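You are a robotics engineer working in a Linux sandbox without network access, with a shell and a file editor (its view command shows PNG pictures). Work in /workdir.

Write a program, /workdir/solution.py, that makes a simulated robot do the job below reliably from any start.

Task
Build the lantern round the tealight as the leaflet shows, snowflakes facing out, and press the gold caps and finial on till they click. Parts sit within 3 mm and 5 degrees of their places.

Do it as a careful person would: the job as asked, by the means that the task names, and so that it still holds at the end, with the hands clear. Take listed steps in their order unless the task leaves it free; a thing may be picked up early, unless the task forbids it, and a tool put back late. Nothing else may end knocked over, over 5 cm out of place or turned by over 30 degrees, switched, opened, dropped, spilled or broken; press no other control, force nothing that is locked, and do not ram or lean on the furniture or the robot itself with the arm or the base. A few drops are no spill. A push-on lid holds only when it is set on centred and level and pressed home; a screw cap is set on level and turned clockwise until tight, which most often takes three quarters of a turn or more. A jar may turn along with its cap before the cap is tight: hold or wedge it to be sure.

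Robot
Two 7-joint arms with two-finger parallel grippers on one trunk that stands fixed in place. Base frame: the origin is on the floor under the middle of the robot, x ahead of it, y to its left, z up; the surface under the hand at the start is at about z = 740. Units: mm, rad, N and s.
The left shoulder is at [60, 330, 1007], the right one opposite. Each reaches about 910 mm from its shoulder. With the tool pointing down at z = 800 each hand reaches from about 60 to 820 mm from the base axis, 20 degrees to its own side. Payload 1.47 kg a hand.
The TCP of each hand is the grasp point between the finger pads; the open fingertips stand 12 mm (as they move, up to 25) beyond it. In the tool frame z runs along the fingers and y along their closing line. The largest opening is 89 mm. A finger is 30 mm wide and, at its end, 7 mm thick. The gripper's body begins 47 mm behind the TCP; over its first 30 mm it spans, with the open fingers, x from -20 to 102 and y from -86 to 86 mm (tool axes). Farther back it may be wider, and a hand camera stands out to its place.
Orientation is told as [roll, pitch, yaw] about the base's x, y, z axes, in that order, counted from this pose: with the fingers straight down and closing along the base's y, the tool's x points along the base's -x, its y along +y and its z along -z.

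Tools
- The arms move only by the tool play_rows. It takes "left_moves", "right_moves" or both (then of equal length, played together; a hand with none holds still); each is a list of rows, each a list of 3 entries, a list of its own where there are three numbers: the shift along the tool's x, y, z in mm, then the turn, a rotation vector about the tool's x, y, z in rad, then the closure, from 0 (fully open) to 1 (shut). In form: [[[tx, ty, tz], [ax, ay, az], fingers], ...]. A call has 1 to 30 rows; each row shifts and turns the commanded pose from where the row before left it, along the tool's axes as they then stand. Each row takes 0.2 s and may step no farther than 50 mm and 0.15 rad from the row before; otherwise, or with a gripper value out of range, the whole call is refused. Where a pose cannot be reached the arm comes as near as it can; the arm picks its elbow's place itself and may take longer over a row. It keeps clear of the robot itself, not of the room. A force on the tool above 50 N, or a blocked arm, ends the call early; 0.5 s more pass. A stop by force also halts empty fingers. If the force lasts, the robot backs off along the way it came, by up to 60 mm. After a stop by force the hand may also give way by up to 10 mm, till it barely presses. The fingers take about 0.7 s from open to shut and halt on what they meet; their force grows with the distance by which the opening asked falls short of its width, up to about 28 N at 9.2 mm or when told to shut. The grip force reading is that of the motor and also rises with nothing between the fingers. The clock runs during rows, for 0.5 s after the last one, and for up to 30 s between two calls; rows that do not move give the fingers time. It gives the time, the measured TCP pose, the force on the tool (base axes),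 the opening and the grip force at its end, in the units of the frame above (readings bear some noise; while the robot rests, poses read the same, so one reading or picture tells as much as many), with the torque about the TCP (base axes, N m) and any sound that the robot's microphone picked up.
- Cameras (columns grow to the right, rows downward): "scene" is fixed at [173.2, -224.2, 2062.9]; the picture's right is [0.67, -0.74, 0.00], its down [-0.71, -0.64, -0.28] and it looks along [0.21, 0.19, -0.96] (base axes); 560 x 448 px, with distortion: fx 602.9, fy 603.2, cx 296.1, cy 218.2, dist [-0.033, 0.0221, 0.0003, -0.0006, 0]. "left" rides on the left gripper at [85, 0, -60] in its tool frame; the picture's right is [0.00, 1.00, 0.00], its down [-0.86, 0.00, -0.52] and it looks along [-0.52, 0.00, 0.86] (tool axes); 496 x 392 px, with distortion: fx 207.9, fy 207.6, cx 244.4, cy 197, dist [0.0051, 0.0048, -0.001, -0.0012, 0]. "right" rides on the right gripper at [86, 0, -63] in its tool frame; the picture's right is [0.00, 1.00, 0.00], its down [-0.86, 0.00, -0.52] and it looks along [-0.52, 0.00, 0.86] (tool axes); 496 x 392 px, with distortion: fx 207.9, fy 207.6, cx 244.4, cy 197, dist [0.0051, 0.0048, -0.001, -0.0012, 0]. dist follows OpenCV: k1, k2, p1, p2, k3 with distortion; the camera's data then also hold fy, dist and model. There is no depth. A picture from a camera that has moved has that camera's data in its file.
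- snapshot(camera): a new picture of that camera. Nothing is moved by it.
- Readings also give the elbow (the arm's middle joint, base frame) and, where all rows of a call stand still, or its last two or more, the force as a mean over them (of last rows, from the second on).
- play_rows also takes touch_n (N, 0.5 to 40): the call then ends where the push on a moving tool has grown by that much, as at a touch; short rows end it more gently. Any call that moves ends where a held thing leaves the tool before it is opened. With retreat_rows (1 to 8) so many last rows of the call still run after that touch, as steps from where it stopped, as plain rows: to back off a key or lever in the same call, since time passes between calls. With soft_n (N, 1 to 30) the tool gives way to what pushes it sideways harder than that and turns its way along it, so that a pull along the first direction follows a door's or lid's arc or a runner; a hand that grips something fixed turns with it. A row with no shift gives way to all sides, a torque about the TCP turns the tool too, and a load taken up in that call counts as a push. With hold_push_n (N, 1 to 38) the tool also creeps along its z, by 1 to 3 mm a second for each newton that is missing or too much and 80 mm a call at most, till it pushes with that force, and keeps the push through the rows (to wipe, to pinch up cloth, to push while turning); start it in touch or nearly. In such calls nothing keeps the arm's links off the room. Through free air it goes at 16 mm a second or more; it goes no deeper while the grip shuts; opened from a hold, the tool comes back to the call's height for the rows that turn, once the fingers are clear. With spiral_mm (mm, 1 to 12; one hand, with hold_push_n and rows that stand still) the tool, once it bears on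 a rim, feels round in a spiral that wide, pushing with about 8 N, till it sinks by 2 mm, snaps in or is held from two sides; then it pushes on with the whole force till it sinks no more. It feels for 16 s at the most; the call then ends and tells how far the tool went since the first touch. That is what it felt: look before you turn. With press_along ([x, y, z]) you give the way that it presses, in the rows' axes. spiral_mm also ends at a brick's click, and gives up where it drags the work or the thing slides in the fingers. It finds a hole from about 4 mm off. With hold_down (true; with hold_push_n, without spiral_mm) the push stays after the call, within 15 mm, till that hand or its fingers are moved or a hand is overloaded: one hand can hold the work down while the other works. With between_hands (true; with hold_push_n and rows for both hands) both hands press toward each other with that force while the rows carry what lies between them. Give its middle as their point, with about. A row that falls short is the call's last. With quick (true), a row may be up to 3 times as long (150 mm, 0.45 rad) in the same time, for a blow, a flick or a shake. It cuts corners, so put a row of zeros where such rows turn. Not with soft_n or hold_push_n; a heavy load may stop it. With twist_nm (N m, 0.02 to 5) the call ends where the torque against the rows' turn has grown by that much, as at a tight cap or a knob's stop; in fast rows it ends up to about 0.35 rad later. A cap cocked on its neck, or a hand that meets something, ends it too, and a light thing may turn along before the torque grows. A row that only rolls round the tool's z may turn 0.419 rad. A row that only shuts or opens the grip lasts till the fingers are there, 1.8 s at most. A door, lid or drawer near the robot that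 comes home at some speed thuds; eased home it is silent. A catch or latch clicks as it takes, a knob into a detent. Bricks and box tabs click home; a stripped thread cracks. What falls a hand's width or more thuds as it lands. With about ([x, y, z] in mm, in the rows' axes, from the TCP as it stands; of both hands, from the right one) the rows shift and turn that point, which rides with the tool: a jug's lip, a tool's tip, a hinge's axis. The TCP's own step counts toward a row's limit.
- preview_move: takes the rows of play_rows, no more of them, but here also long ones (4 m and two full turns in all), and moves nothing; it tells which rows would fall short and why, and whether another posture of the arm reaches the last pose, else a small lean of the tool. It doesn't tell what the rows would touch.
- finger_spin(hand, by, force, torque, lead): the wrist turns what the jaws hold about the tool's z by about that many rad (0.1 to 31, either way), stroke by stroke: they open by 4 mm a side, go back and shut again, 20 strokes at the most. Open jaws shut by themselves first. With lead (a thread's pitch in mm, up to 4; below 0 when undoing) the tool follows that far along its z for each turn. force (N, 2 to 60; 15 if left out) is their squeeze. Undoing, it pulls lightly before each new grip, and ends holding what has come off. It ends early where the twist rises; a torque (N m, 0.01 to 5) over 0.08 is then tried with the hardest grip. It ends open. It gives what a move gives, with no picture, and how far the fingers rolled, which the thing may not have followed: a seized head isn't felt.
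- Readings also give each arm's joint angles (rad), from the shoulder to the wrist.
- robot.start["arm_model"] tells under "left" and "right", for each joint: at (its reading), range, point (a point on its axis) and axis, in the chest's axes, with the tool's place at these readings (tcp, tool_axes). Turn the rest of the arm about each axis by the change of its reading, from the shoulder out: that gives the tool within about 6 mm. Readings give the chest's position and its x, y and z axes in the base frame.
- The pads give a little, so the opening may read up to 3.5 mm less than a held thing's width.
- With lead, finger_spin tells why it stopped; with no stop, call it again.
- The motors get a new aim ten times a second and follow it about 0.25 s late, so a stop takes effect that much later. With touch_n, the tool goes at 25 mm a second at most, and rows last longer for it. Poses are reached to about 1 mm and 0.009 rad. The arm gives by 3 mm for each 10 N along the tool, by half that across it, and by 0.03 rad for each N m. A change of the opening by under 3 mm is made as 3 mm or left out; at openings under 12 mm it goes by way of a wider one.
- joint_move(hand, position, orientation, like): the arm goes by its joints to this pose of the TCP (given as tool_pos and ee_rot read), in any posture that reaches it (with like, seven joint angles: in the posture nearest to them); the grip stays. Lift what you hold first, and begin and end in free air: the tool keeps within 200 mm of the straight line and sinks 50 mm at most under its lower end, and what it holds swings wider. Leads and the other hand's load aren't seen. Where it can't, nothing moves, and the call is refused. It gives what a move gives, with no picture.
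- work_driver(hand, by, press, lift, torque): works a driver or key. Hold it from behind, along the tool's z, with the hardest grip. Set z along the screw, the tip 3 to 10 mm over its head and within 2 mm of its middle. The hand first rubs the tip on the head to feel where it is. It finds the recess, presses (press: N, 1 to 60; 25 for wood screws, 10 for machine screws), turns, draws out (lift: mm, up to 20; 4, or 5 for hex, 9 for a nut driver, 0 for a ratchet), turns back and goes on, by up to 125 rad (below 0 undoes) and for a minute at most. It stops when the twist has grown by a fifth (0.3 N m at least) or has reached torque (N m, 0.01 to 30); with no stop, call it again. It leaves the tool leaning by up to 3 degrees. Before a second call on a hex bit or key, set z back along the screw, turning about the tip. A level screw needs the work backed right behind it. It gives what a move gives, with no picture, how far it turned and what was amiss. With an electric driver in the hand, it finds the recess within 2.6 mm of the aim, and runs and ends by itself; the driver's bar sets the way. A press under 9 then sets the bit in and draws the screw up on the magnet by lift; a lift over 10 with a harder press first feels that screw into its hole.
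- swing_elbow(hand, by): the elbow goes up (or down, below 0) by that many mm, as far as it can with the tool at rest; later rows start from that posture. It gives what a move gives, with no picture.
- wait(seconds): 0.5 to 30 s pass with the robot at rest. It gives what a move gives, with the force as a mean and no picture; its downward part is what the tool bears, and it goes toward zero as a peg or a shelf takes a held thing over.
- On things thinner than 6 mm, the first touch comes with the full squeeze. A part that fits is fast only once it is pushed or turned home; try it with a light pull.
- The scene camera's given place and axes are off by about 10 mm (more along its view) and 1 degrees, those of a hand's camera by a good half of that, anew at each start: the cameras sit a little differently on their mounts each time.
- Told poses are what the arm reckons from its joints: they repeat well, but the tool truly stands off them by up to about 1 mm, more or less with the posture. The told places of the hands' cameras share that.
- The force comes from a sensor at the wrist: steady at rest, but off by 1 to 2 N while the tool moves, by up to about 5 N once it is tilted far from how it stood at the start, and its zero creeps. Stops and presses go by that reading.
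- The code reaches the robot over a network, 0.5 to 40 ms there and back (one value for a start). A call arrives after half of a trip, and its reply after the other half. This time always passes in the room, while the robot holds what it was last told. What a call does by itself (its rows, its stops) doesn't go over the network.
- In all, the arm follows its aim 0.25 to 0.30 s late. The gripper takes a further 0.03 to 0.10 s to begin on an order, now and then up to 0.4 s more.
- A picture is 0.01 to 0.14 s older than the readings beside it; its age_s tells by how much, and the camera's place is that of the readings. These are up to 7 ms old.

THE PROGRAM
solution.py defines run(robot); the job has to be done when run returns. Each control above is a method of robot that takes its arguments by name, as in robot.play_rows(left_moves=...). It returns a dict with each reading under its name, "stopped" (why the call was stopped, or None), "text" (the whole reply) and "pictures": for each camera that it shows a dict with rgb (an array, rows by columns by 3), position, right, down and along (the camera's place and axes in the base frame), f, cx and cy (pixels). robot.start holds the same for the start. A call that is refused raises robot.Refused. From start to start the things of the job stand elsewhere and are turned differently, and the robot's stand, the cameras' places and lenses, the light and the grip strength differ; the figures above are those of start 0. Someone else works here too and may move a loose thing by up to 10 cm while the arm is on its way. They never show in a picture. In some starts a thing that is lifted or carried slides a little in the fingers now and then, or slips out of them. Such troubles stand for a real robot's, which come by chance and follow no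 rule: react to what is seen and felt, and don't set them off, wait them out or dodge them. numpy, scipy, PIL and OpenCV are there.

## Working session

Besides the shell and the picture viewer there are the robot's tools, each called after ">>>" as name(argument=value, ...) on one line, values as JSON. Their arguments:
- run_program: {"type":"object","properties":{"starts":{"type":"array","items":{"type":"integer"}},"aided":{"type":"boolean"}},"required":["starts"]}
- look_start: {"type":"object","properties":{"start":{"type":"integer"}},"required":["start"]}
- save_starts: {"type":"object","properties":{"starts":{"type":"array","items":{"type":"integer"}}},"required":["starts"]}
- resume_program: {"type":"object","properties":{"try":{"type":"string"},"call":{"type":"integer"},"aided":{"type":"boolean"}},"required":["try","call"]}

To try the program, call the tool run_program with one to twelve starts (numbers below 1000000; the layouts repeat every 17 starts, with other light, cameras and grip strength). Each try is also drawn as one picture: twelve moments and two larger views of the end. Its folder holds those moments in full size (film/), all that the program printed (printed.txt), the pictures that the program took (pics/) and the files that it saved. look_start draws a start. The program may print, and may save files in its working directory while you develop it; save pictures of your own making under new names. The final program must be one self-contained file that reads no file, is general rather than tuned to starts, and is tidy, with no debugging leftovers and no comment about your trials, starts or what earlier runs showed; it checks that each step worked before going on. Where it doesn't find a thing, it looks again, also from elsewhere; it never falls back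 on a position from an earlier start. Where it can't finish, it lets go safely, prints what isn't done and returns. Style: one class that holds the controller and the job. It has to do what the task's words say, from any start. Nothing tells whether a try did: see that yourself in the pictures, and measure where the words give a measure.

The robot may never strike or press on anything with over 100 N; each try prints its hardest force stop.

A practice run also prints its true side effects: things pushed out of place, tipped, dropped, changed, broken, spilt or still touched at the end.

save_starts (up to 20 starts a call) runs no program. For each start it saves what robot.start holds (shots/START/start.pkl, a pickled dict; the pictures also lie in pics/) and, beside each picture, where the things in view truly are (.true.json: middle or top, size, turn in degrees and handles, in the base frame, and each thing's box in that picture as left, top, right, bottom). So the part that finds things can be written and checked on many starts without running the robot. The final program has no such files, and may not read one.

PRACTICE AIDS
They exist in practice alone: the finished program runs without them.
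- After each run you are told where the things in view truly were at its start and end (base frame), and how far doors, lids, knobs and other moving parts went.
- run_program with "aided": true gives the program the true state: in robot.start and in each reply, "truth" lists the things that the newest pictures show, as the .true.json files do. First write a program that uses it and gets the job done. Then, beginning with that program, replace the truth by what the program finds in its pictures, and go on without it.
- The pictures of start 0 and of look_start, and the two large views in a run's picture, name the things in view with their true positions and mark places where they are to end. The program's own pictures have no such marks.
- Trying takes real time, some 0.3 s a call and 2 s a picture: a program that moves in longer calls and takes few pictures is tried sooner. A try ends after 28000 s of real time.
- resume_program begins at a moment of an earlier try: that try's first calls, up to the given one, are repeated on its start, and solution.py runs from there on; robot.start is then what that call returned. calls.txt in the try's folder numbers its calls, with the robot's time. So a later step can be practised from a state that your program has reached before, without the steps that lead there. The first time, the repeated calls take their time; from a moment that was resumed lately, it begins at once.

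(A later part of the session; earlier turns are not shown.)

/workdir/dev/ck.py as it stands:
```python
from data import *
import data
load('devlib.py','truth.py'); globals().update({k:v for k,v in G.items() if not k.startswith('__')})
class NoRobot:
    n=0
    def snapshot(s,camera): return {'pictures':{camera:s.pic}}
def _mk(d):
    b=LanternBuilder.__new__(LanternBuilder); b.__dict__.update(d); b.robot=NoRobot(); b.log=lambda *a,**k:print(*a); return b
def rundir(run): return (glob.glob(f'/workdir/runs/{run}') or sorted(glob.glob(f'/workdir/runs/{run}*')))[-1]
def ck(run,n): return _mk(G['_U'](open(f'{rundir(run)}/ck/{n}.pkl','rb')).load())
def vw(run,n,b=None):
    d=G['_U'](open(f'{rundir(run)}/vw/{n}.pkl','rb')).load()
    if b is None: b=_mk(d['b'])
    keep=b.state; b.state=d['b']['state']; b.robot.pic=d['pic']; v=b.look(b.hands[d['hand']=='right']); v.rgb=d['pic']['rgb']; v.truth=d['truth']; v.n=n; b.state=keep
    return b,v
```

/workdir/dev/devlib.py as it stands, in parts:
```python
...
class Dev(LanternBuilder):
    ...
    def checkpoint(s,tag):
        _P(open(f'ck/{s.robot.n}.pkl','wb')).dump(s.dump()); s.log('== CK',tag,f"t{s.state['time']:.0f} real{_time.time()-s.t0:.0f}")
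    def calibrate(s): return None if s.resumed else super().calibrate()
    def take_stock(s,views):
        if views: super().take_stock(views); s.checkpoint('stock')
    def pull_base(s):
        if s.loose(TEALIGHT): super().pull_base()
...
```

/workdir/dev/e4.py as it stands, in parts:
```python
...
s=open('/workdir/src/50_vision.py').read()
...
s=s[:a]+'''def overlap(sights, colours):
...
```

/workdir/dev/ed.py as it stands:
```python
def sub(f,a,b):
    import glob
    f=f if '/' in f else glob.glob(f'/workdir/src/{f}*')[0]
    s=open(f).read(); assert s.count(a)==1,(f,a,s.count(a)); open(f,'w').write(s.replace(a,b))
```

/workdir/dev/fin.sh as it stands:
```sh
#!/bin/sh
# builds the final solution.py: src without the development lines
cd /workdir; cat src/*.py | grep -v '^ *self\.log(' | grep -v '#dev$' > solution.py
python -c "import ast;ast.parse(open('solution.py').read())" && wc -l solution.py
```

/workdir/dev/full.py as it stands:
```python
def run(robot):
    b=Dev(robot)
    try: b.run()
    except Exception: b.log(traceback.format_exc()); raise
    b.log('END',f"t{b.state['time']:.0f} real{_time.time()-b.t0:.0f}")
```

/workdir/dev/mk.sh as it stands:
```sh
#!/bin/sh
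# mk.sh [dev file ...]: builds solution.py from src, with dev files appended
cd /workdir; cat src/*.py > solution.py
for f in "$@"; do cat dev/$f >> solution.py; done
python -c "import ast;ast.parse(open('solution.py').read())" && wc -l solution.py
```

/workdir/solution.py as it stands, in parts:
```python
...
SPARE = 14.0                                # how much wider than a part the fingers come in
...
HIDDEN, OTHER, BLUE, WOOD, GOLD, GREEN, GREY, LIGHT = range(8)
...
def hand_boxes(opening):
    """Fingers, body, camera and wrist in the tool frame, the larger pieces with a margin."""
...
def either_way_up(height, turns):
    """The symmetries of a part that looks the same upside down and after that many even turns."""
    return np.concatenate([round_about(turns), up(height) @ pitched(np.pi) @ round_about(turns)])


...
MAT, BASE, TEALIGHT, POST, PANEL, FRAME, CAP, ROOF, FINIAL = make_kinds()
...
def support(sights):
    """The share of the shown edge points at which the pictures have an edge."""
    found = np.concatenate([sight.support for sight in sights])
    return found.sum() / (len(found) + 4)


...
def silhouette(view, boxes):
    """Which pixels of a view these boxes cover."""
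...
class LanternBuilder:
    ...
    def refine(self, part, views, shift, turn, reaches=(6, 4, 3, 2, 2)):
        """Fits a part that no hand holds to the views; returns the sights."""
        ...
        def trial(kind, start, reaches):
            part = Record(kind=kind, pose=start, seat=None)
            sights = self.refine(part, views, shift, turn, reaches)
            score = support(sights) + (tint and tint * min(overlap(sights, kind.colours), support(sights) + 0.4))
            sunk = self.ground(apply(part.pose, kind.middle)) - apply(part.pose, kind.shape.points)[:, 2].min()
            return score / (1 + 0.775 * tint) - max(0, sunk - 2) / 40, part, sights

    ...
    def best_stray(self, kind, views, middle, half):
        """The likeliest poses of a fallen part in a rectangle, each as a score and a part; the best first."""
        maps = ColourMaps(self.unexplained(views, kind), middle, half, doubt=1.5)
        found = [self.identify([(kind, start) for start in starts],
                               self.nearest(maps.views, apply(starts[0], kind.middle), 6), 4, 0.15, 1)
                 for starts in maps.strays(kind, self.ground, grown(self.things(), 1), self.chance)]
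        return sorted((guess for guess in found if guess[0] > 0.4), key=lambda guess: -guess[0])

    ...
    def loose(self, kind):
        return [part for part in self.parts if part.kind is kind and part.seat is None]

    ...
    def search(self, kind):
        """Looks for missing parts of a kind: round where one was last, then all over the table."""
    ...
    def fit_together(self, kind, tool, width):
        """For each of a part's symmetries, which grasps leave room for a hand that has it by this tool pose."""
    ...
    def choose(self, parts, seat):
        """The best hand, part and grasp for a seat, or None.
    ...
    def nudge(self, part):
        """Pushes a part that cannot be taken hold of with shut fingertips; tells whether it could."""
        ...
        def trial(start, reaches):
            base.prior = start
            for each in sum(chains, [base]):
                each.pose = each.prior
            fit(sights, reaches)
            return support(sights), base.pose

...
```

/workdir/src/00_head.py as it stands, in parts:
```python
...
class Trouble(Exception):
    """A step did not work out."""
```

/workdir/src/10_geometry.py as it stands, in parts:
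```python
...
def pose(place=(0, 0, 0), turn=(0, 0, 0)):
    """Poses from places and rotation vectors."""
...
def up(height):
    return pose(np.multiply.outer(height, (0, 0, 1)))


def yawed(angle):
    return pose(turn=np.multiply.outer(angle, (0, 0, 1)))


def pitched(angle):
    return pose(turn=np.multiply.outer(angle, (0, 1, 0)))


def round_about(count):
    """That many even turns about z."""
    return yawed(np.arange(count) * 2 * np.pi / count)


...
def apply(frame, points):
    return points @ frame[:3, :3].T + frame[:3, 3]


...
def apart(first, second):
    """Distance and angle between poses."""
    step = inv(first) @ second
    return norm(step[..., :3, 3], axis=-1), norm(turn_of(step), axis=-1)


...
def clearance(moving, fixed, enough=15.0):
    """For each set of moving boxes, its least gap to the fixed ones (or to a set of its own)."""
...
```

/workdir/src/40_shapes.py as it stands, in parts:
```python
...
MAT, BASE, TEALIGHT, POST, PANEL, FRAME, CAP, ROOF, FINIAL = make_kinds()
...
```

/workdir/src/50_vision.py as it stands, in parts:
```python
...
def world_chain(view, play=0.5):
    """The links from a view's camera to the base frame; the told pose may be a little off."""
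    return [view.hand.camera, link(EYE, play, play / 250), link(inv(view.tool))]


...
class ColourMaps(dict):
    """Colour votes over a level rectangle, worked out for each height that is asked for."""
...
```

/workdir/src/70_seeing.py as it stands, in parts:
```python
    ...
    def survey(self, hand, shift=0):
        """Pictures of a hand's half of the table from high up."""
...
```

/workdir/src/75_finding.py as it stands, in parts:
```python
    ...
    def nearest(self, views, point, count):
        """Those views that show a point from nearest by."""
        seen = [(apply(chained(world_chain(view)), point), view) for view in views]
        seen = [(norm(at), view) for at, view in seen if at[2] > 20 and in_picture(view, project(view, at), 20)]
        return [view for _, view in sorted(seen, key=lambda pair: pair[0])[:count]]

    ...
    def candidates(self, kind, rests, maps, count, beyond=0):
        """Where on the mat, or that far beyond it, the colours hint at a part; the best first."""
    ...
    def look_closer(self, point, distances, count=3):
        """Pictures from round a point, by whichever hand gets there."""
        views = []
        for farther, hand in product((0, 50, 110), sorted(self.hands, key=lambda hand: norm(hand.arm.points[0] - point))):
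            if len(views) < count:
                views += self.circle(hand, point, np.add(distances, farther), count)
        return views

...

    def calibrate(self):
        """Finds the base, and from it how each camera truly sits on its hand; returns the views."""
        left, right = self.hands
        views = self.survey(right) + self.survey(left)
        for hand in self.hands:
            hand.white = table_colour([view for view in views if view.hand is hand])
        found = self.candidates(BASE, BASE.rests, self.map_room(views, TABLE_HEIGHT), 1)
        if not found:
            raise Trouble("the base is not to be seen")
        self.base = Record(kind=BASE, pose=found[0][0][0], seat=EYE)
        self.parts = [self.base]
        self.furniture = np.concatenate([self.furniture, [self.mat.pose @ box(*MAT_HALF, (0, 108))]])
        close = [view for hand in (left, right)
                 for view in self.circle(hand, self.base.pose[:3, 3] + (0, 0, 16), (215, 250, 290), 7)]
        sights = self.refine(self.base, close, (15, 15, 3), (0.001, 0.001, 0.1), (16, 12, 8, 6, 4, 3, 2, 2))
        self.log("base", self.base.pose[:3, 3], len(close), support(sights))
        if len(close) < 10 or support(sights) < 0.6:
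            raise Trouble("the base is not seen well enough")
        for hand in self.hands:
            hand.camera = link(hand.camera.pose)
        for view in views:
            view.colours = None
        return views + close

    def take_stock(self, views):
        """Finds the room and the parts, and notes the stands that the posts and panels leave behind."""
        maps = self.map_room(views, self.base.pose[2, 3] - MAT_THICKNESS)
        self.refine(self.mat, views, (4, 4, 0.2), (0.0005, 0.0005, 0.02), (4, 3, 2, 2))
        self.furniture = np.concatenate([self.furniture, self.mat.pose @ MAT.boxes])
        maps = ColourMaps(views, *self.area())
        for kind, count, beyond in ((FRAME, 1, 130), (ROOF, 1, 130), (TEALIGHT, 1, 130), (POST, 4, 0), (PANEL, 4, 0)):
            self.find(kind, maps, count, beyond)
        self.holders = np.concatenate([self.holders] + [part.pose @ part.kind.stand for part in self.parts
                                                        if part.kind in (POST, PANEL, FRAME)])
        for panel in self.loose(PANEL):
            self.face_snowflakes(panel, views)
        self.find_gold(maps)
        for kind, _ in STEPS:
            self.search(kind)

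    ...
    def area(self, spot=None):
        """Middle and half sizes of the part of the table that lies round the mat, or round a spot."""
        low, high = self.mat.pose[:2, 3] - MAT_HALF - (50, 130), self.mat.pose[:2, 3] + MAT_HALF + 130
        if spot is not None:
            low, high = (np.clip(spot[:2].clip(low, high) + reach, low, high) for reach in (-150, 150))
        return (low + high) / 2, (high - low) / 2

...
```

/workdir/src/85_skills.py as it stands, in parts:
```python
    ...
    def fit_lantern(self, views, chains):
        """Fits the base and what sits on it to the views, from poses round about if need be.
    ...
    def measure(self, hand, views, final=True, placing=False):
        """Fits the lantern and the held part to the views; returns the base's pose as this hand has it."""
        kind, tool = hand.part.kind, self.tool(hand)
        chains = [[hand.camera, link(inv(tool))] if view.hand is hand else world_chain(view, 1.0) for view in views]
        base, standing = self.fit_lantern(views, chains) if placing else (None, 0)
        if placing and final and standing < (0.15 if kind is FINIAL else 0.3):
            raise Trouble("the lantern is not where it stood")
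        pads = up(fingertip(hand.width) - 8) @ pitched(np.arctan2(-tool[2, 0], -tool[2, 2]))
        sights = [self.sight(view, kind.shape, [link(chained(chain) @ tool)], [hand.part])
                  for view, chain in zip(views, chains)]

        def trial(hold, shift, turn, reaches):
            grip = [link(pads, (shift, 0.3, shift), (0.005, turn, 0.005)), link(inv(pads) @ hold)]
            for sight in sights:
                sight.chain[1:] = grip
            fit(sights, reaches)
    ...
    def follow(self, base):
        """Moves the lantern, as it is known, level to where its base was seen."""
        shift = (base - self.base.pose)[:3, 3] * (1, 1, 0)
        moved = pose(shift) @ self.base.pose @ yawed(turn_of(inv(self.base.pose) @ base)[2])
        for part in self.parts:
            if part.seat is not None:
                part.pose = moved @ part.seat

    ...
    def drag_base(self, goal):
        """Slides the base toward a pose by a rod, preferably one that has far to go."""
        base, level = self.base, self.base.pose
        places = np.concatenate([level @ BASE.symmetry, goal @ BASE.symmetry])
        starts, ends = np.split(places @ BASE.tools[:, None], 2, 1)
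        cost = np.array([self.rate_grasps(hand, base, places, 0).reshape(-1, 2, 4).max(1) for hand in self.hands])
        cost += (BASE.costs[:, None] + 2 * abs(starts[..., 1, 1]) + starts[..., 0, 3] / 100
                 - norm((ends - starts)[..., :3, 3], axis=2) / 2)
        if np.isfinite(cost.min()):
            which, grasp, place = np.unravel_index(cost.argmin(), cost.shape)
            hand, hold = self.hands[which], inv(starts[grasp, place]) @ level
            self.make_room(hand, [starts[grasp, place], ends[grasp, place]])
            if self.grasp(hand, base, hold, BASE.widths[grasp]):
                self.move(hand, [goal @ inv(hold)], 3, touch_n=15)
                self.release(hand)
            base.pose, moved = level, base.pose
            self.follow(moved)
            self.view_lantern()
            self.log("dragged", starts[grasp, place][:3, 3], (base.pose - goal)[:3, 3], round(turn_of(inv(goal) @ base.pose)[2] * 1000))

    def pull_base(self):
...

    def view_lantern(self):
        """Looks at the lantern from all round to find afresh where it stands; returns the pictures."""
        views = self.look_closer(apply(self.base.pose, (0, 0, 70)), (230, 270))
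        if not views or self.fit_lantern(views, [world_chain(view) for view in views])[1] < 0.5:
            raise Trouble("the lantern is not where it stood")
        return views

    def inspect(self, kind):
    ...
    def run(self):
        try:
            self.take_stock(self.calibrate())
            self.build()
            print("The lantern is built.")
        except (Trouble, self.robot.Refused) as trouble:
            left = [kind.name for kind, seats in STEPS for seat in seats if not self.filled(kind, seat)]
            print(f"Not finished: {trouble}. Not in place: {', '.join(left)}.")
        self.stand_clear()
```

```bash
cd /workdir/dev; cat > e.py <<'E'
from ed import sub
sub('85','''    def view_lantern(self):
        """Looks at the lantern from all round to find afresh where it stands; returns the pictures."""
        views = self.look_closer(apply(self.base.pose, (0, 0, 70)), (230, 270))
        if not views or self.fit_lantern(views, [world_chain(view) for view in views])[1] < 0.5:
            raise Trouble("the lantern is not where it stood")
        return views
''','''    def find_lantern(self):
        """Looks all over the mat for a lantern that is not where it stood."""
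        views, stood = [view for hand in self.hands for view in self.survey(hand)], self.base.pose
        fits = [(stood, 0.55)]
        for starts, _ in self.candidates(BASE, BASE.rests, ColourMaps(views, *self.area()), 8):
            self.follow(min(starts[0] @ BASE.symmetry, key=lambda alike: apart(stood, alike)[1]))
            near = self.nearest(views, self.base.pose[:3, 3], 3)
            fits.append(self.fit_lantern(near, [world_chain(view) for view in near]))
        self.follow(max(fits, key=lambda each: each[1])[0])

    def view_lantern(self):
        """Looks at the lantern from all round to find afresh where it stands; returns the pictures."""
        for again in (True, False):
            views = self.look_closer(apply(self.base.pose, (0, 0, 70)), (230, 270))
            if views and self.fit_lantern(views, [world_chain(view) for view in views])[1] > 0.5:
                return views
            if again:
                self.find_lantern()
        raise Trouble("the lantern is not to be found")
''')
sub('85','''            raise Trouble("the lantern is not where it stood")
        pads''','''            self.view_lantern()
            raise Trouble("the lantern is not where it stood")
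        pads''')
sub('75','''    def calibrate(self):
        """Finds the base, and from it how each camera truly sits on its hand; returns the views."""
        left, right = self.hands
        views = self.survey(right) + self.survey(left)
''','''    def calibrate(self, shift):
        """Finds the base, and from it how each camera truly sits on its hand; returns the views."""
        left, right = self.hands
        views = self.survey(right, shift) + self.survey(left, shift)
''')
sub('75','''    def take_stock(self, views):
        """Finds the room and the parts, and notes the stands that the posts and panels leave behind."""
''','''    def take_stock(self):
        """Finds the room and the parts, and notes the stands that the posts and panels leave behind."""
        try:
            views = self.calibrate(0)
        except Trouble:
            for hand in self.hands:
                hand.camera.pose = hand.camera.prior
            views = self.calibrate(40)
''')
sub('85','self.take_stock(self.calibrate())','self.take_stock()')
sub('/workdir/dev/devlib.py','''    def calibrate(s): return None if s.resumed else super().calibrate()
    def take_stock(s,views):
        if views: super().take_stock(views); s.checkpoint('stock')
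''','''    def take_stock(s):
        if not s.resumed: super().take_stock(); s.checkpoint('stock')
''')
E
python e.py; sh mk.sh devlib.py full.py; grep -n "calibrate\|take_stock" *.py | grep -v "^e.py\|^devlib" | cut -c1-120; sed -n '/^def world_chain/,/^def project/p;/^def fit/,/^def support/p' ../src/50_vision.py; cat > /tmp/t2.py <<'E'
import sys,re,time; sys.path.insert(0,'/workdir/dev')
from ck import *
for run,g0 in (('026_start3',161),('026_start4',306),('026_start4',706),('026_start7',527),('026_start7',547)):
    ns=sorted(int(f.split('/')[-1][:-4]) for f in glob.glob(rundir(run)+'/vw/*.pkl')); g=[n for n in ns if n>=g0][:8]
    b=vw(run,g[0])[0]; views=[vw(run,n,b)[1] for n in g]; b.log=lambda *a,**k:0
    T=b.base.pose.copy(); b.follow(pose((50,-60,0))@T@yawed(0.3)); b.survey=lambda h:[v for v in views if v.hand is h]
    t=time.time(); b.find_lantern(); print(run,g0,(b.base.pose-T)[:2,3].round(1),round(apart(T,b.base.pose)[1],3),round(time.time()-t))
E
timeout 560 python /tmp/t2.py
```

```text
2322 solution.py
data.py:34:def calibrated(k):
data.py:39:    b,_,d=calibrated(0); out=[]
e4.py:98:a=s.index('    def find_fallen'); z=s.index('    def calibrate')
phys.py:10:        b.calibrate(views)
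phys.py:12:        b.log('base',b.base.pose[:3,3]); b.checkpoint('calibrated')
plan.py:8:    b0,views,d=calibrated(k)
def fit(sights, reaches=(6, 4, 3, 2, 2)):
    """Moves the links of the sights' chains till the shapes' edges lie on the pictures' edges.

    Each sight is told its support: for each shown edge point, whether an edge is there.
    """
    free = {id(part): part for sight in sights for part in sight.chain if part.sigma.any()}
    for reach in reaches:
        equations = [edge_equations(sight, free, reach) for sight in sights]
        offset, weight, slopes = (np.concatenate(column) for column in zip(*equations))
        slopes = slopes.reshape(len(offset), 6 * len(free))
        moved = np.array([inv(part.prior) @ part.pose for part in free.values()])
        sigma = np.array([part.sigma for part in free.values()])
        moved = (np.c_[moved[:, :3, 3], turn_of(moved)] / np.maximum(sigma, 1e-9)) * (sigma > 0)
        step = np.zeros(slopes.shape[1])
        for scale in reach / np.array([1.5, 2.5, 4, 5, 5]):
            robust = weight / (1 + ((offset - slopes @ step) / scale) ** 2) ** 2 / 0.6 ** 2
            normal = slopes.T @ (slopes * robust[:, None]) + np.eye(len(step))
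            step = np.linalg.solve(normal, slopes.T @ (robust * offset) - moved.ravel())
        for part, change in zip(free.values(), step.reshape(-1, 6) * sigma):
            part.pose = part.pose @ pose(change[:3], change[3:])
    for part, spread in zip(free.values(), np.sqrt(np.diag(inv(normal))).reshape(-1, 6) * sigma):
        part.spread = spread
    for sight, (offset, weight, slopes) in zip(sights, equations):
        miss = offset - slopes.reshape(len(offset), len(step)) @ step
        sight.support = (weight > 0) & (abs(miss) < 0.8)


def world_chain(view, play=0.5):
def world_chain(view, play=0.5):
    """The links from a view's camera to the base frame; the told pose may be a little off."""
    """The links from a view's camera to the base frame; the told pose may be a little off."""
    return [view.hand.camera, link(EYE, play, play / 250), link(inv(view.tool))]
    return [view.hand.camera, link(EYE, play, play / 250), link(inv(view.tool))]




def support(sights):
def support(sights):
    """The share of the shown edge points at which the pictures have an edge."""
    found = np.concatenate([sight.support for sight in sights])
    return found.sum() / (len(found) + 4)


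# ---------------------------------------------------------------- colours

def table_colour(views):
    """The colour of the bright, plain table top in these views."""
    pixels = np.concatenate([view.image[:230:3, ::3].reshape(-1, 3) for view in views])
    logs = np.log(pixels + 1e-3)
    level = logs.mean(1)
    plain = abs(logs - level[:, None]).max(1) < 0.3
    return np.median(pixels[plain & (level > np.percentile(level, 60))], 0)


def colours_of(view):
    """A colour class for each pixel; those behind the robot are hidden."""
    if view.colours is None:
        red, green, blue = cv2.split(cv2.GaussianBlur(view.image, (0, 0), 0.7) / view.hand.white + 0.004)
        warm, cold = np.log(red / green), np.log(blue / green)
        plain = (abs(warm) < 0.2) & (abs(cold) < 0.2)
        classes = np.select(
            [plain & (green > 0.58), plain, (warm < -0.25) & (cold > 0.28), warm < -0.35,
             (warm > 0.05) & (cold < -0.85), (warm > 0.12) & (cold < -0.25)],
            [LIGHT, GREY, BLUE, GREEN, GOLD, WOOD], OTHER).astype(np.uint8)
        rows, columns = np.mgrid[2:classes.shape[0]:4, 2:classes.shape[1]:4]
        rays = np.c_[(np.c_[columns.ravel(), rows.ravel()] - view.centre) / view.focal, np.ones(rows.size)]
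        bodies = box_planes(chained(world_chain(view)) @ view.bodies)
        hidden = blocked(400 * rays, np.zeros(3), bodies).reshape(rows.shape).astype(np.uint8)
        hidden = cv2.resize(cv2.dilate(hidden, None), classes.shape[::-1], interpolation=cv2.INTER_NEAREST)
        view.colours = np.where(hidden, HIDDEN, classes).astype(np.uint8)
    return view.colours


def silhouette(view, boxes):
    """Which pixels of a view these boxes cover."""
    mask = np.zeros(view.image.shape[:2], np.uint8)
    steps = np.array(list(product(np.linspace(-1, 1, 9), repeat=3)))
    for block in chained(world_chain(view)) @ boxes:
        points = apply(block, steps)
        points = points[points[:, 2] > 10]
        if len(points):
            pixels = (points[:, :2] / points[:, 2:] * view.focal + view.centre).round()
            cv2.fillConvexPoly(mask, cv2.convexHull(np.int32(pixels)), 1)
    return mask > 0


def votes(views, points, doubt=0.5):
    """For each colour class and each of a grid of points, the share of the views that see it there."""
    counts = np.zeros((8,) + points.shape[:2], np.float32)
    for view in views:
        seen = apply(chained(world_chain(view)), points)
        pixels = np.where(seen[..., 2:] > 20, project(view, seen), -9).astype(np.float32)
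        classes = cv2.remap(colours_of(view), pixels, None, cv2.INTER_NEAREST, borderValue=HIDDEN)
        counts += classes == np.arange(8)[:, None, None]
    return counts / (counts[1:].sum(0) + doubt)


def flame(views, place):
    """How much of a flame the views show for a tealight in this pose."""
    return votes(views, apply(place, np.array([[(0, 0, 22), (0, 0, 26)]])))[[GOLD, WOOD]].sum(0).mean()


def overlap(sights, colours):
    """How well a part's silhouettes and the patches of its colours round them cover each other."""
    common = either = 0
    for sight in sights:
        pixels = project(sight.view, apply(chained(sight.chain), sight.shape.points)).clip(-999, 999)
        classes = colours_of(sight.view)
        inside, coloured = np.zeros(classes.shape, np.uint8), np.isin(np.arange(8), colours)[classes]
        cv2.fillConvexPoly(inside, cv2.convexHull(np.int32(pixels * 16)), 1, shift=4)
        around = cv2.dilate(inside, None, iterations=6) > 0
        common += np.count_nonzero(inside & coloured)
        either += np.count_nonzero(around & (classes != HIDDEN) & ((inside > 0) | coloured))
        either += 0.1 * np.count_nonzero(inside & (classes == HIDDEN))
    return common / (either + 1)


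def coverage(views, kind, chance):
    """A function that tells for poses of a part how much of it the views show in its colours, less the rest."""
    points, normals = surface(kind, 120, chance)
    points -= kind.middle
    worth = np.select([np.isin(np.arange(8), kind.colours), np.arange(8) == HIDDEN], [1, 0], -1.5).astype(np.float32)
    maps = [cv2.GaussianBlur(worth[colours_of(view)], (0, 0), 1.5) for view in views]

    def scores(poses):
        total = 0
        for view, values in zip(views, maps):
            placed = (chained(world_chain(view)) @ poses).astype(np.float32)
            turned = placed[:, :3, :3].swapaxes(1, 2)
            seen = points.astype(np.float32) @ turned + placed[:, None, :3, 3]
            facing = np.maximum(0, -(unit(placed[:, None, :3, 3]) @ placed[:, :3, :3] @ normals.T)[:, 0])
            pixels = (seen[..., :2] / np.maximum(seen[..., 2:], 1) * view.focal + view.centre).astype(np.float32)
            total += (facing * cv2.remap(values, pixels, None, cv2.INTER_LINEAR)).mean(1)
        return 4 * total / len(views), (poses[:, 2, :3] @ points.T).min(1) + poses[:, 2, 3]

    return scores


class ColourMaps(dict):
    """Colour votes over a level rectangle, worked out for each height that is asked for."""

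    def __init__(self, views, middle, half, doubt=0.5):
        self.views, self.doubt = views, doubt
        axes = [np.arange(m - h, m + h, CELL) for m, h in zip(middle, half)]
        self.grid = np.stack(np.meshgrid(*axes, [0.0], indexing="ij"), -1)[:, :, 0]

    def __missing__(self, height):
        self[height] = votes(self.views, self.grid + (0, 0, height), self.doubt)
        return self[height]

    def patches(self, mask):
        """Area, pose and half sizes of the rectangle round each patch of a mask."""
        found = []
        for contour in cv2.findContours(mask.astype(np.uint8), cv2.RETR_EXTERNAL, cv2.CHAIN_APPROX_NONE)[0]:
            middle, sizes, angle = cv2.minAreaRect(np.float32(self.grid[contour[:, 0, 1], contour[:, 0, 0], :2]))
            quarters = round(angle / 90)
            found.append((cv2.contourArea(contour) * CELL ** 2,
                          pose((*middle, 0)) @ yawed(np.radians(angle - 90 * quarters)),
                          np.roll(sizes, quarters) / 2))
        return sorted(found, key=lambda patch: -patch[0])

    def strays(self, kind, ground, solid, chance):
        """Groups of poses, turned anyhow, in which a part best explains the colours outside the solid boxes."""
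        floor, reach = ground(self.grid), abs(solid[:, :3, :3]).sum(2)
        near = (abs(self.grid[..., None, :2] - solid[:, :2, 3]) < reach[:, :2] + kind.radius).all(-1)
        ceiling = (near * (solid[:, 2, 3] + reach[:, 2])).max(-1) + 35
        places = np.concatenate([
            (self.grid + (0, 0, height))[(self[height][kind.colours].sum(0) > 0.5) & (floor < height) & (height < ceiling)]
            for height in floor.min() + np.arange(2, 200, 4)])
        places = places[~within(places, solid)]
        covered = coverage(self.views, kind, chance)

        def scores(poses):
            share, foot = covered(poses)
            return share - np.maximum(0, ground(poses[:, :3, 3]) - foot - 1) / 10

        if not len(places):
            return []
        poses = pose(chance.choice(places, 30000), Rotation.random(30000, random_state=chance).as_rotvec())
        poses = poses[scores(poses).argsort()[-150:]]
        for spread in np.geomspace(1, 0.08, 18):
            steps = chance.normal(size=(2, len(poses), 20, 3)) * spread * (np.arange(20) > 0)[:, None]
            tried = poses[:, None] @ pose(steps[0] * kind.radius / 6, steps[1] / 4)
            best = scores(tried.reshape(-1, 4, 4)).reshape(-1, 20)
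            poses, best = tried[np.arange(len(poses)), best.argmax(1)], best.max(1)
        found = []
        while len(found) < 5 and best.max() > 0.08:
            near = np.flatnonzero(norm(poses[:, :3, 3] - poses[best.argmax(), :3, 3], axis=1) < 25)
            found.append(poses[near[best[near].argsort()[:-9:-1]]] @ pose(-kind.middle))
            best[near] = 0
        return found

    def peaks(self, kind, rests, ground, count, spacing, allowed=True):
        """Where a part's probes agree best with the colours: the three best poses there, and a score."""
        scores = np.zeros((len(rests),) + self.grid.shape[:2], np.float32)
        for (score, rest), (colours, point, weight) in product(zip(scores, rests), kind.probes):
            x, y, z = apply(rest, point)
            layer = self[4 * round((ground + z) / 4)][colours].sum(0)
            score += weight * cv2.warpAffine(
                layer, np.float32([[1, 0, -y / CELL], [0, 1, -x / CELL]]), layer.shape[::-1])
        scores = gaussian_filter(scores, (0, 1, 1))
        best, found = scores.max(0) * allowed, []
        while len(found) < count and best.max() > 0.1:
            at = np.unravel_index(best.argmax(), best.shape)
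            likely = rests[scores[:, at[0], at[1]].argsort()[:-4:-1]]
            found.append((pose(self.grid[at] + (0, 0, ground)) @ likely, best[at]))
            best[norm(self.grid - self.grid[at], axis=2) < spacing] = 0
        return found

026_start3 161 [-0.  0.] 0.001 46
026_start4 306 [0.  0.1] 0.003 84
026_start4 706 [0.3 0.6] 0.0 143
026_start7 527 [-0.2  0.3] 0.006 124
026_start7 547 [-0.1  0. ] 0.006 76
```

```bash
cd /workdir; mkdir -p bak/h; cp src/*.py bak/h/; sh dev/fin.sh; python -m pyflakes solution.py 2>&1 | head; python -m pycodestyle --max-line-length=120 solution.py 2>&1 | head -n 3; awk 'length>120{print FILENAME": "FNR": "length}' solution.py | wc -l; awk 'length>120{print FNR": "length": "substr($0,1,140)}' solution.py; grep -n "#" solution.py | grep -v "# ---" | cut -c1-120; python - <<'E'
import ast
src=open('/workdir/solution.py').read(); t=ast.parse(src)
# unused locals and unused functions
for f in ast.walk(t):
    if isinstance(f,ast.FunctionDef):
        st={n.id for n in ast.walk(f) if isinstance(n,ast.Name) and isinstance(n.ctx,ast.Store)}|{a.arg for a in f.args.args}
        ld={n.id for n in ast.walk(f) if isinstance(n,ast.Name) and isinstance(n.ctx,ast.Load)}
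        u=st-ld-{'_','self'}
        if u: print('unused',f.name,u)
        if src.count(f.name)<2: print('uncalled',f.name)
import re
for m in sorted(set(re.findall(r'^([A-Z_]+) =',src,re.M))):
    if len(re.findall(r'\b'+m+r'\b',src))<2: print('const',m)
for a in sorted(set(re.findall(r'[(, ]([a-z_]+)=',src))):
    if not re.search(r'\.'+a+r'\b',src): print('attr?',a,end='; ')
E
```

```text
2215 solution.py
python3.13: No module named pyflakes
python3.13: No module named pycodestyle
11
415: 134:         name="post", colours=[GREY, LIGHT], symmetry=either_way_up(100, 4), entry=116, play=1.5, seen=0.65, rests=round_about(12)[:3],
427: 142:         name="panel", colours=[GREEN, GREY, LIGHT], symmetry=either_way_up(100, 1), entry=100, play=1.5, seen=0.6, rests=round_about(36)[:18
430: 132:         boxes=[box(40, 1, (0, 100))], stand=[box(30, 9.5, (0, 15))], lookalikes=pitched([0, np.pi / 2]), face=np.array(face, float),
435: 139:         name="crown frame", colours=[WOOD], symmetry=either_way_up(6, 4), entry=16, play=1.8, seen=0.65, rests=up(8) @ round_about(36)[:9],
754: 123:             (self.grid + (0, 0, height))[(self[height][kind.colours].sum(0) > 0.5) & (floor < height) & (height < ceiling)]
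1198: 122:         for farther, hand in product((0, 50, 110), sorted(self.hands, key=lambda hand: norm(hand.arm.points[0] - point))):
1396: 121:             room = silhouette(view, np.array(self.clutter)) | np.isin(colours, (LIGHT, WOOD)) | broad & (colours == GREY)
1510: 121:             fits[fits] = clearance((tools[fits] @ up(-back))[:, None] @ hand_boxes(kind.widths[0] + SPARE), other, 4) > 3
1524: 122:                 self.pairs[kind.name] = [self.fit_together(kind, grasp.tool, grasp.width).any(0) for grasp in kind.grasps]
1776: 123:         parts = [part for part in self.loose(kind) if kind in (POST, PANEL) and part.pose[2, 2] < 0.99] or self.loose(kind)
2118: 121:             fits.append((support(self.refine(post, [view], (1, 1, 0.4), (0.004, 0.004, 0.08), (4, 3, 2, 2))), post.pose))
22:ELBOW_ROOM = 720.0                          # how far to either side the arms may go
23:FAR = 690.0                                 # a base beyond this has its far wall barely in reach
24:WIDEST = 88.8                               # opening of a gripper
25:SPARE = 14.0                                # how much wider than a part the fingers come in
26:BACK = 50.0                                 # how far they come in along a straight line
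27:LIFT = 30.0                                 # how far a part is first lifted straight up
28:HOVER = 18.0                                # how far over its entry a part is looked at
29:CELL = 2.5                                  # grid of the colour maps
32:DOWN = np.diag([-1.0, 1.0, -1.0, 1.0])      # the tool at roll, pitch and yaw of zero
489:# The leaflet's steps: a kind of part and its seats in the base's frame.
498:PASSABLE = POST, PANEL, ROOF                # large enough to go from hand to hand
uncalled __missing__
unused peaks {'score'}
attr? allowed; attr? axis; attr? beyond; attr? by; attr? default; attr? enough; attr? extra; attr? final; attr? flips; attr? frame; attr? headings; attr? hold_push_n; attr? indexing; attr? indices; attr? interpolation; attr? iterations; attr? keepdims; attr? key; attr? load; attr? margin; attr? marks; attr? mode; attr? opening; attr? order; attr? outside; attr? p; attr? pitches; attr? placing; attr? point; attr? press_along; attr? random_state; attr? reaches; attr? return_predecessors; attr? rim; attr? sides; attr? sideways; attr? spacing; attr? spot; attr? stride; attr? tilt; attr? tint; attr? touch_n; attr? turn; attr? turns; attr? weights; attr? within; attr? without; 
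```

```bash
cd /workdir/dev; cat > e.py <<'E'
from ed import sub
sub('40','''symmetry=either_way_up(100, 4), entry=116, play=1.5, seen=0.65, rests=round_about(12)[:3],
''','''symmetry=either_way_up(100, 4), entry=116, play=1.5, seen=0.65,
        rests=round_about(12)[:3],
''')
sub('40','''entry=100, play=1.5, seen=0.6, rests=round_about(36)[:18],
''','''entry=100, play=1.5, seen=0.6,
        rests=round_about(36)[:18], face=np.array(face, float),
''')
sub('40',''' lookalikes=pitched([0, np.pi / 2]), face=np.array(face, float),''',''' lookalikes=pitched([0, np.pi / 2]),''')
sub('40','''entry=16, play=1.8, seen=0.65, rests=up(8) @ round_about(36)[:9],
''','''entry=16, play=1.8, seen=0.65,
        rests=up(8) @ round_about(36)[:9],
''')
sub('50','''            (self.grid + (0, 0, height))[(self[height][kind.colours].sum(0) > 0.5) & (floor < height) & (height < ceiling)]
            for height''','''            self.grid[(self[height][kind.colours].sum(0) > 0.5) & (floor < height) & (height < ceiling)]
            + (0, 0, height) for height''')
sub('75','''        views = []
        for farther, hand in product((0, 50, 110), sorted(self.hands, key=lambda hand: norm(hand.arm.points[0] - point))):
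''','''        views, hands = [], sorted(self.hands, key=lambda hand: norm(hand.arm.points[0] - point))
        for farther, hand in product((0, 50, 110), hands):
''')
sub('75','''            room = silhouette(view, np.array(self.clutter)) | np.isin(colours, (LIGHT, WOOD)) | broad & (colours == GREY)
''','''            room = silhouette(view, np.array(self.clutter)) | np.isin(colours, (LIGHT, WOOD))
            room |= broad & (colours == GREY)
''')
sub('75','''            return score / (1 + 0.775 * tint) - max(0, sunk - 2) / 40, part, sights
''','''            part.sights = sights  #dev
            return score / (1 + 0.775 * tint) - max(0, sunk - 2) / 40, part
''')
sub('75','''        trials = sorted((trial(kind, start, (6, 4, 3)) for kind, start in guesses), key=lambda t: -t[0])
        trials = sorted((trial(part.kind, part.pose, (3, 2, 2)) for _, part, _ in trials[:8]), key=lambda t: -t[0])
''','''        trials = sorted((trial(kind, start, (6, 4, 3)) for kind, start in guesses), key=lambda each: -each[0])
        trials = [trial(part.kind, part.pose, (3, 2, 2)) for _, part in trials[:8]]
        trials.sort(key=lambda each: -each[0])  #dev
''')
sub('75','''for s, p, _ in trials], sights=trials[0][2])
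        return trials[0][:2]''','''for s, p in trials[:4]], sights=trials[0][1].__dict__.pop('sights'))
        return max(trials, key=lambda each: each[0])''')
sub('80','''            fits[fits] = clearance((tools[fits] @ up(-back))[:, None] @ hand_boxes(kind.widths[0] + SPARE), other, 4) > 3
''','''            coming = (tools[fits] @ up(-back))[:, None] @ hand_boxes(kind.widths[0] + SPARE)
            fits[fits] = clearance(coming, other, 4) > 3
''')
sub('80','''                self.pairs[kind.name] = [self.fit_together(kind, grasp.tool, grasp.width).any(0) for grasp in kind.grasps]
''','''                self.pairs[kind.name] = [self.fit_together(kind, grasp.tool, grasp.width).any(0)
                                         for grasp in kind.grasps]
''')
sub('85','''        parts = [part for part in self.loose(kind) if kind in (POST, PANEL) and part.pose[2, 2] < 0.99] or self.loose(kind)
        choice = self.choose(parts, seat)
        if not (choice or self.nudge(parts[-1])) and len(parts) < len(self.loose(kind)):
            choice = self.choose(self.loose(kind), seat)
''','''        loose = self.loose(kind)
        parts = [part for part in loose if kind in (POST, PANEL) and part.pose[2, 2] < 0.99] or loose
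        choice = self.choose(parts, seat)
        if not (choice or self.nudge(parts[-1])) and len(parts) < len(loose):
            choice = self.choose(loose, seat)
''')
sub('85','''            fits.append((support(self.refine(post, [view], (1, 1, 0.4), (0.004, 0.004, 0.08), (4, 3, 2, 2))), post.pose))
''','''            sights = self.refine(post, [view], (1, 1, 0.4), (0.004, 0.004, 0.08), (4, 3, 2, 2))
            fits.append((support(sights), post.pose))
''')
sub('85','''            fits.append((self.refine(part, [view], shift, turn, (reach, min(reach, 3), 2, 2)), part.pose, abs(aside)))''','''            fits.append((self.refine(part, [view], shift, turn, (reach, min(reach, 3), 2, 2)), part.pose, abs(aside)))''')
E
python e.py; sh fin.sh; awk 'length>120{print FNR": "length": "substr($0,1,140)}' ../solution.py; cat ../src/10_geometry.py ../src/99_run.py | head -n 150; sh mk.sh devlib.py full.py; timeout 300 python plan.py 9 | cut -c1-200; python - <<'E'
from ck import *
b=vw('044_start93',384)[0]
ns=[n for n in sorted(int(f.split('/')[-1][:-4]) for f in glob.glob(rundir('044_start93')+'/vw/*.pkl')) if 375<=n<=390]
views=[vw('044_start93',n,b)[1] for n in ns]; b.log=lambda *a,**k:print(*a[:3])
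print(b.best_stray(PANEL,views,np.array([520.,50]),[100,100])[0][0])
E
```

```text
2223 solution.py

# ---------------------------------------------------------------- geometry

def pose(place=(0, 0, 0), turn=(0, 0, 0)):
    """Poses from places and rotation vectors."""
    place, turn = np.broadcast_arrays(np.asarray(place, float), np.asarray(turn, float))
    result = np.tile(EYE, place.shape[:-1] + (1, 1))
    turns = Rotation.from_rotvec(turn.reshape(-1, 3).copy()).as_matrix()
    result[..., :3, :3] = turns.reshape(place.shape + (3,))
    result[..., :3, 3] = place
    return result


def up(height):
    return pose(np.multiply.outer(height, (0, 0, 1)))


def yawed(angle):
    return pose(turn=np.multiply.outer(angle, (0, 0, 1)))


def pitched(angle):
    return pose(turn=np.multiply.outer(angle, (0, 1, 0)))


def round_about(count):
    """That many even turns about z."""
    return yawed(np.arange(count) * 2 * np.pi / count)


def turn_of(frame):
    """The rotation vectors of poses."""
    turns = Rotation.from_matrix(frame[..., :3, :3].reshape(-1, 3, 3))
    return turns.as_rotvec().reshape(frame.shape[:-2] + (3,))


def apply(frame, points):
    return points @ frame[:3, :3].T + frame[:3, 3]


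def unit(vectors):
    return vectors / np.maximum(norm(vectors, axis=-1, keepdims=True), 1e-9)


def apart(first, second):
    """Distance and angle between poses."""
    step = inv(first) @ second
    return norm(step[..., :3, 3], axis=-1), norm(turn_of(step), axis=-1)


def between(first, second, count):
    """Poses in that many even steps from the first (left out) to the second."""
    step = inv(first) @ second
    shares = np.arange(1, count + 1)[:, None] / count
    return first @ pose(shares * step[:3, 3], shares * turn_of(step))


def box(x, y, z, margin=0.0):
    """A box from its span along each axis; a lone number is half a span about zero."""
    spans = np.array([(-s, s) if np.isscalar(s) else sorted(s) for s in (x, y, z)], float)
    result = np.diag([*((spans[:, 1] - spans[:, 0]) / 2 + margin), 1.0])
    result[:3, 3] = spans.mean(1)
    return result


def grown(boxes, margin):
    result = np.array(boxes, float)
    result[..., :3, :3] *= 1 + margin / norm(result[..., :3, :3], axis=-2, keepdims=True)
    return result


def beam(start, end, half):
    """Boxes of square section between points."""
    along = (end - start) / 2
    side = unit(np.cross(along, (0.31, 0.93, 0.2)))
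    result = np.tile(EYE, along.shape[:-1] + (1, 1))
    columns = half * side, half * unit(np.cross(along, side)), along, start + along
    result[..., :3, :] = np.stack(columns, -1)
    return result


def box_gaps(first, second, enough):
    """Gaps between pairs of boxes along their best separating axes, exact up to what is enough."""
    edges = np.concatenate([first[:, :3, :3], second[:, :3, :3]], 2)
    span = np.concatenate([edges, (first - second)[:, :3, 3:]], 2)

    def widest(axes, pairs):
        lengths = np.sqrt((axes * axes) @ np.ones(3))
        return ((abs(axes @ span[pairs]) @ (-1, -1, -1, -1, -1, -1, 1.0) - 1e-6) / (lengths + 1e-9)).max(1)

    edges = edges.swapaxes(1, 2)
    gaps = widest(edges, slice(None))
    near = np.flatnonzero(gaps < enough)
    crossed = np.cross(edges[near, :3, None], edges[near, None, 3:]).reshape(-1, 9, 3)
    gaps[near] = np.maximum(gaps[near], widest(crossed, near))
    return gaps


def clearance(moving, fixed, enough=15.0):
    """For each set of moving boxes, its least gap to the fixed ones (or to a set of its own)."""
    result = np.full(len(moving), float(enough))
    fixed = np.broadcast_to(fixed, (len(moving),) + fixed.shape[-3:])
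    for at in range(0, len(moving), 200):
        a, b = moving[at:at + 200], fixed[at:at + 200]
        close = True
        for axis in range(3):
            reach_a, reach_b = (abs(boxes[..., axis, :3]).sum(-1) for boxes in (a, b))
            close &= (abs(a[:, :, None, axis, 3] - b[:, None, :, axis, 3])
                      < reach_a[:, :, None] + reach_b[:, None] + enough)
        n, i, j = np.nonzero(close)
        np.minimum.at(result, at + n, box_gaps(a[n, i], b[n, j], enough))
    return result


def lowest(boxes):
    """The height of the lowest corner in each set of boxes."""
    return (boxes[..., 2, 3] - abs(boxes[..., 2, :3]).sum(-1)).min(-1)


def within(points, boxes):
    """Which points lie in any of the boxes."""
    return np.any([(abs(apply(inv(block), points)) < 1).all(-1) for block in boxes], 0)


def box_planes(boxes):
    """The outward face planes of boxes."""
    rows = inv(boxes)[:, :3]
    planes = np.concatenate([rows, -rows], 1) - (0, 0, 0, 1)
    return planes / norm(planes[..., :3], axis=-1, keepdims=True)


def blocked(points, eye, solids):
    """Which points lie in or behind any convex solid (given by its planes), seen from the eye."""
    near = solids[..., :3] @ points.T + solids[..., 3:] + 0.15
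    far = (solids[..., :3] @ eye + solids[..., 3])[..., None] + 0.15
    crossing = near / np.where(abs(near - far) < 1e-9, 1e-9, near - far)
    enter = np.where(near > 0, np.where(far > 0, 2, crossing), 0).max(1)
    leave = np.where((near <= 0) & (far > 0), crossing, 1).min(1)
    return (enter < leave).any(0)


def run(robot):
    LanternBuilder(robot).run()
2332 solution.py
9 drag0 capR4 hemmTrue setdown teaR7 posR1 posR1 posR0 posR1 panL10* handover[ 580. -203.  953.] panR2 panL6 panL15* handover[659.  55. 938.] ~ croR1 capR3 pR10 capR3 pR0 capR3 pR0 capR3 pR0 rooR0 fin
identify [565.1 -79.5 918.1] pan3/4:0.19
identify [564.4 -60.5 922.3] pan99/39:0.28Traceback (most recent call last):
  File "<stdin>", line 5, in <module>
IndexError: list index out of range
```

```bash
cd /workdir/dev; python - <<'E'
from ck import *
ns=[n for n in sorted(int(f.split('/')[-1][:-4]) for f in glob.glob(rundir('044_start93')+'/vw/*.pkl')) if 375<=n<=390]
b=vw('044_start93',ns[0])[0]
views=[vw('044_start93',n,b)[1] for n in ns]; b.log=lambda *a,**k:0
r=b.best_stray(PANEL,views,np.array([520.,50]),[100,100]); print(ns,r[0][0],apply(r[0][1].pose,PANEL.middle))
E
cp ../src/*.py ../bak/h/
```

```text
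[376, 378, 380, 382, 384, 386, 388, 390] 1.0859499044178607 [518.9  51.7 748.3]
```

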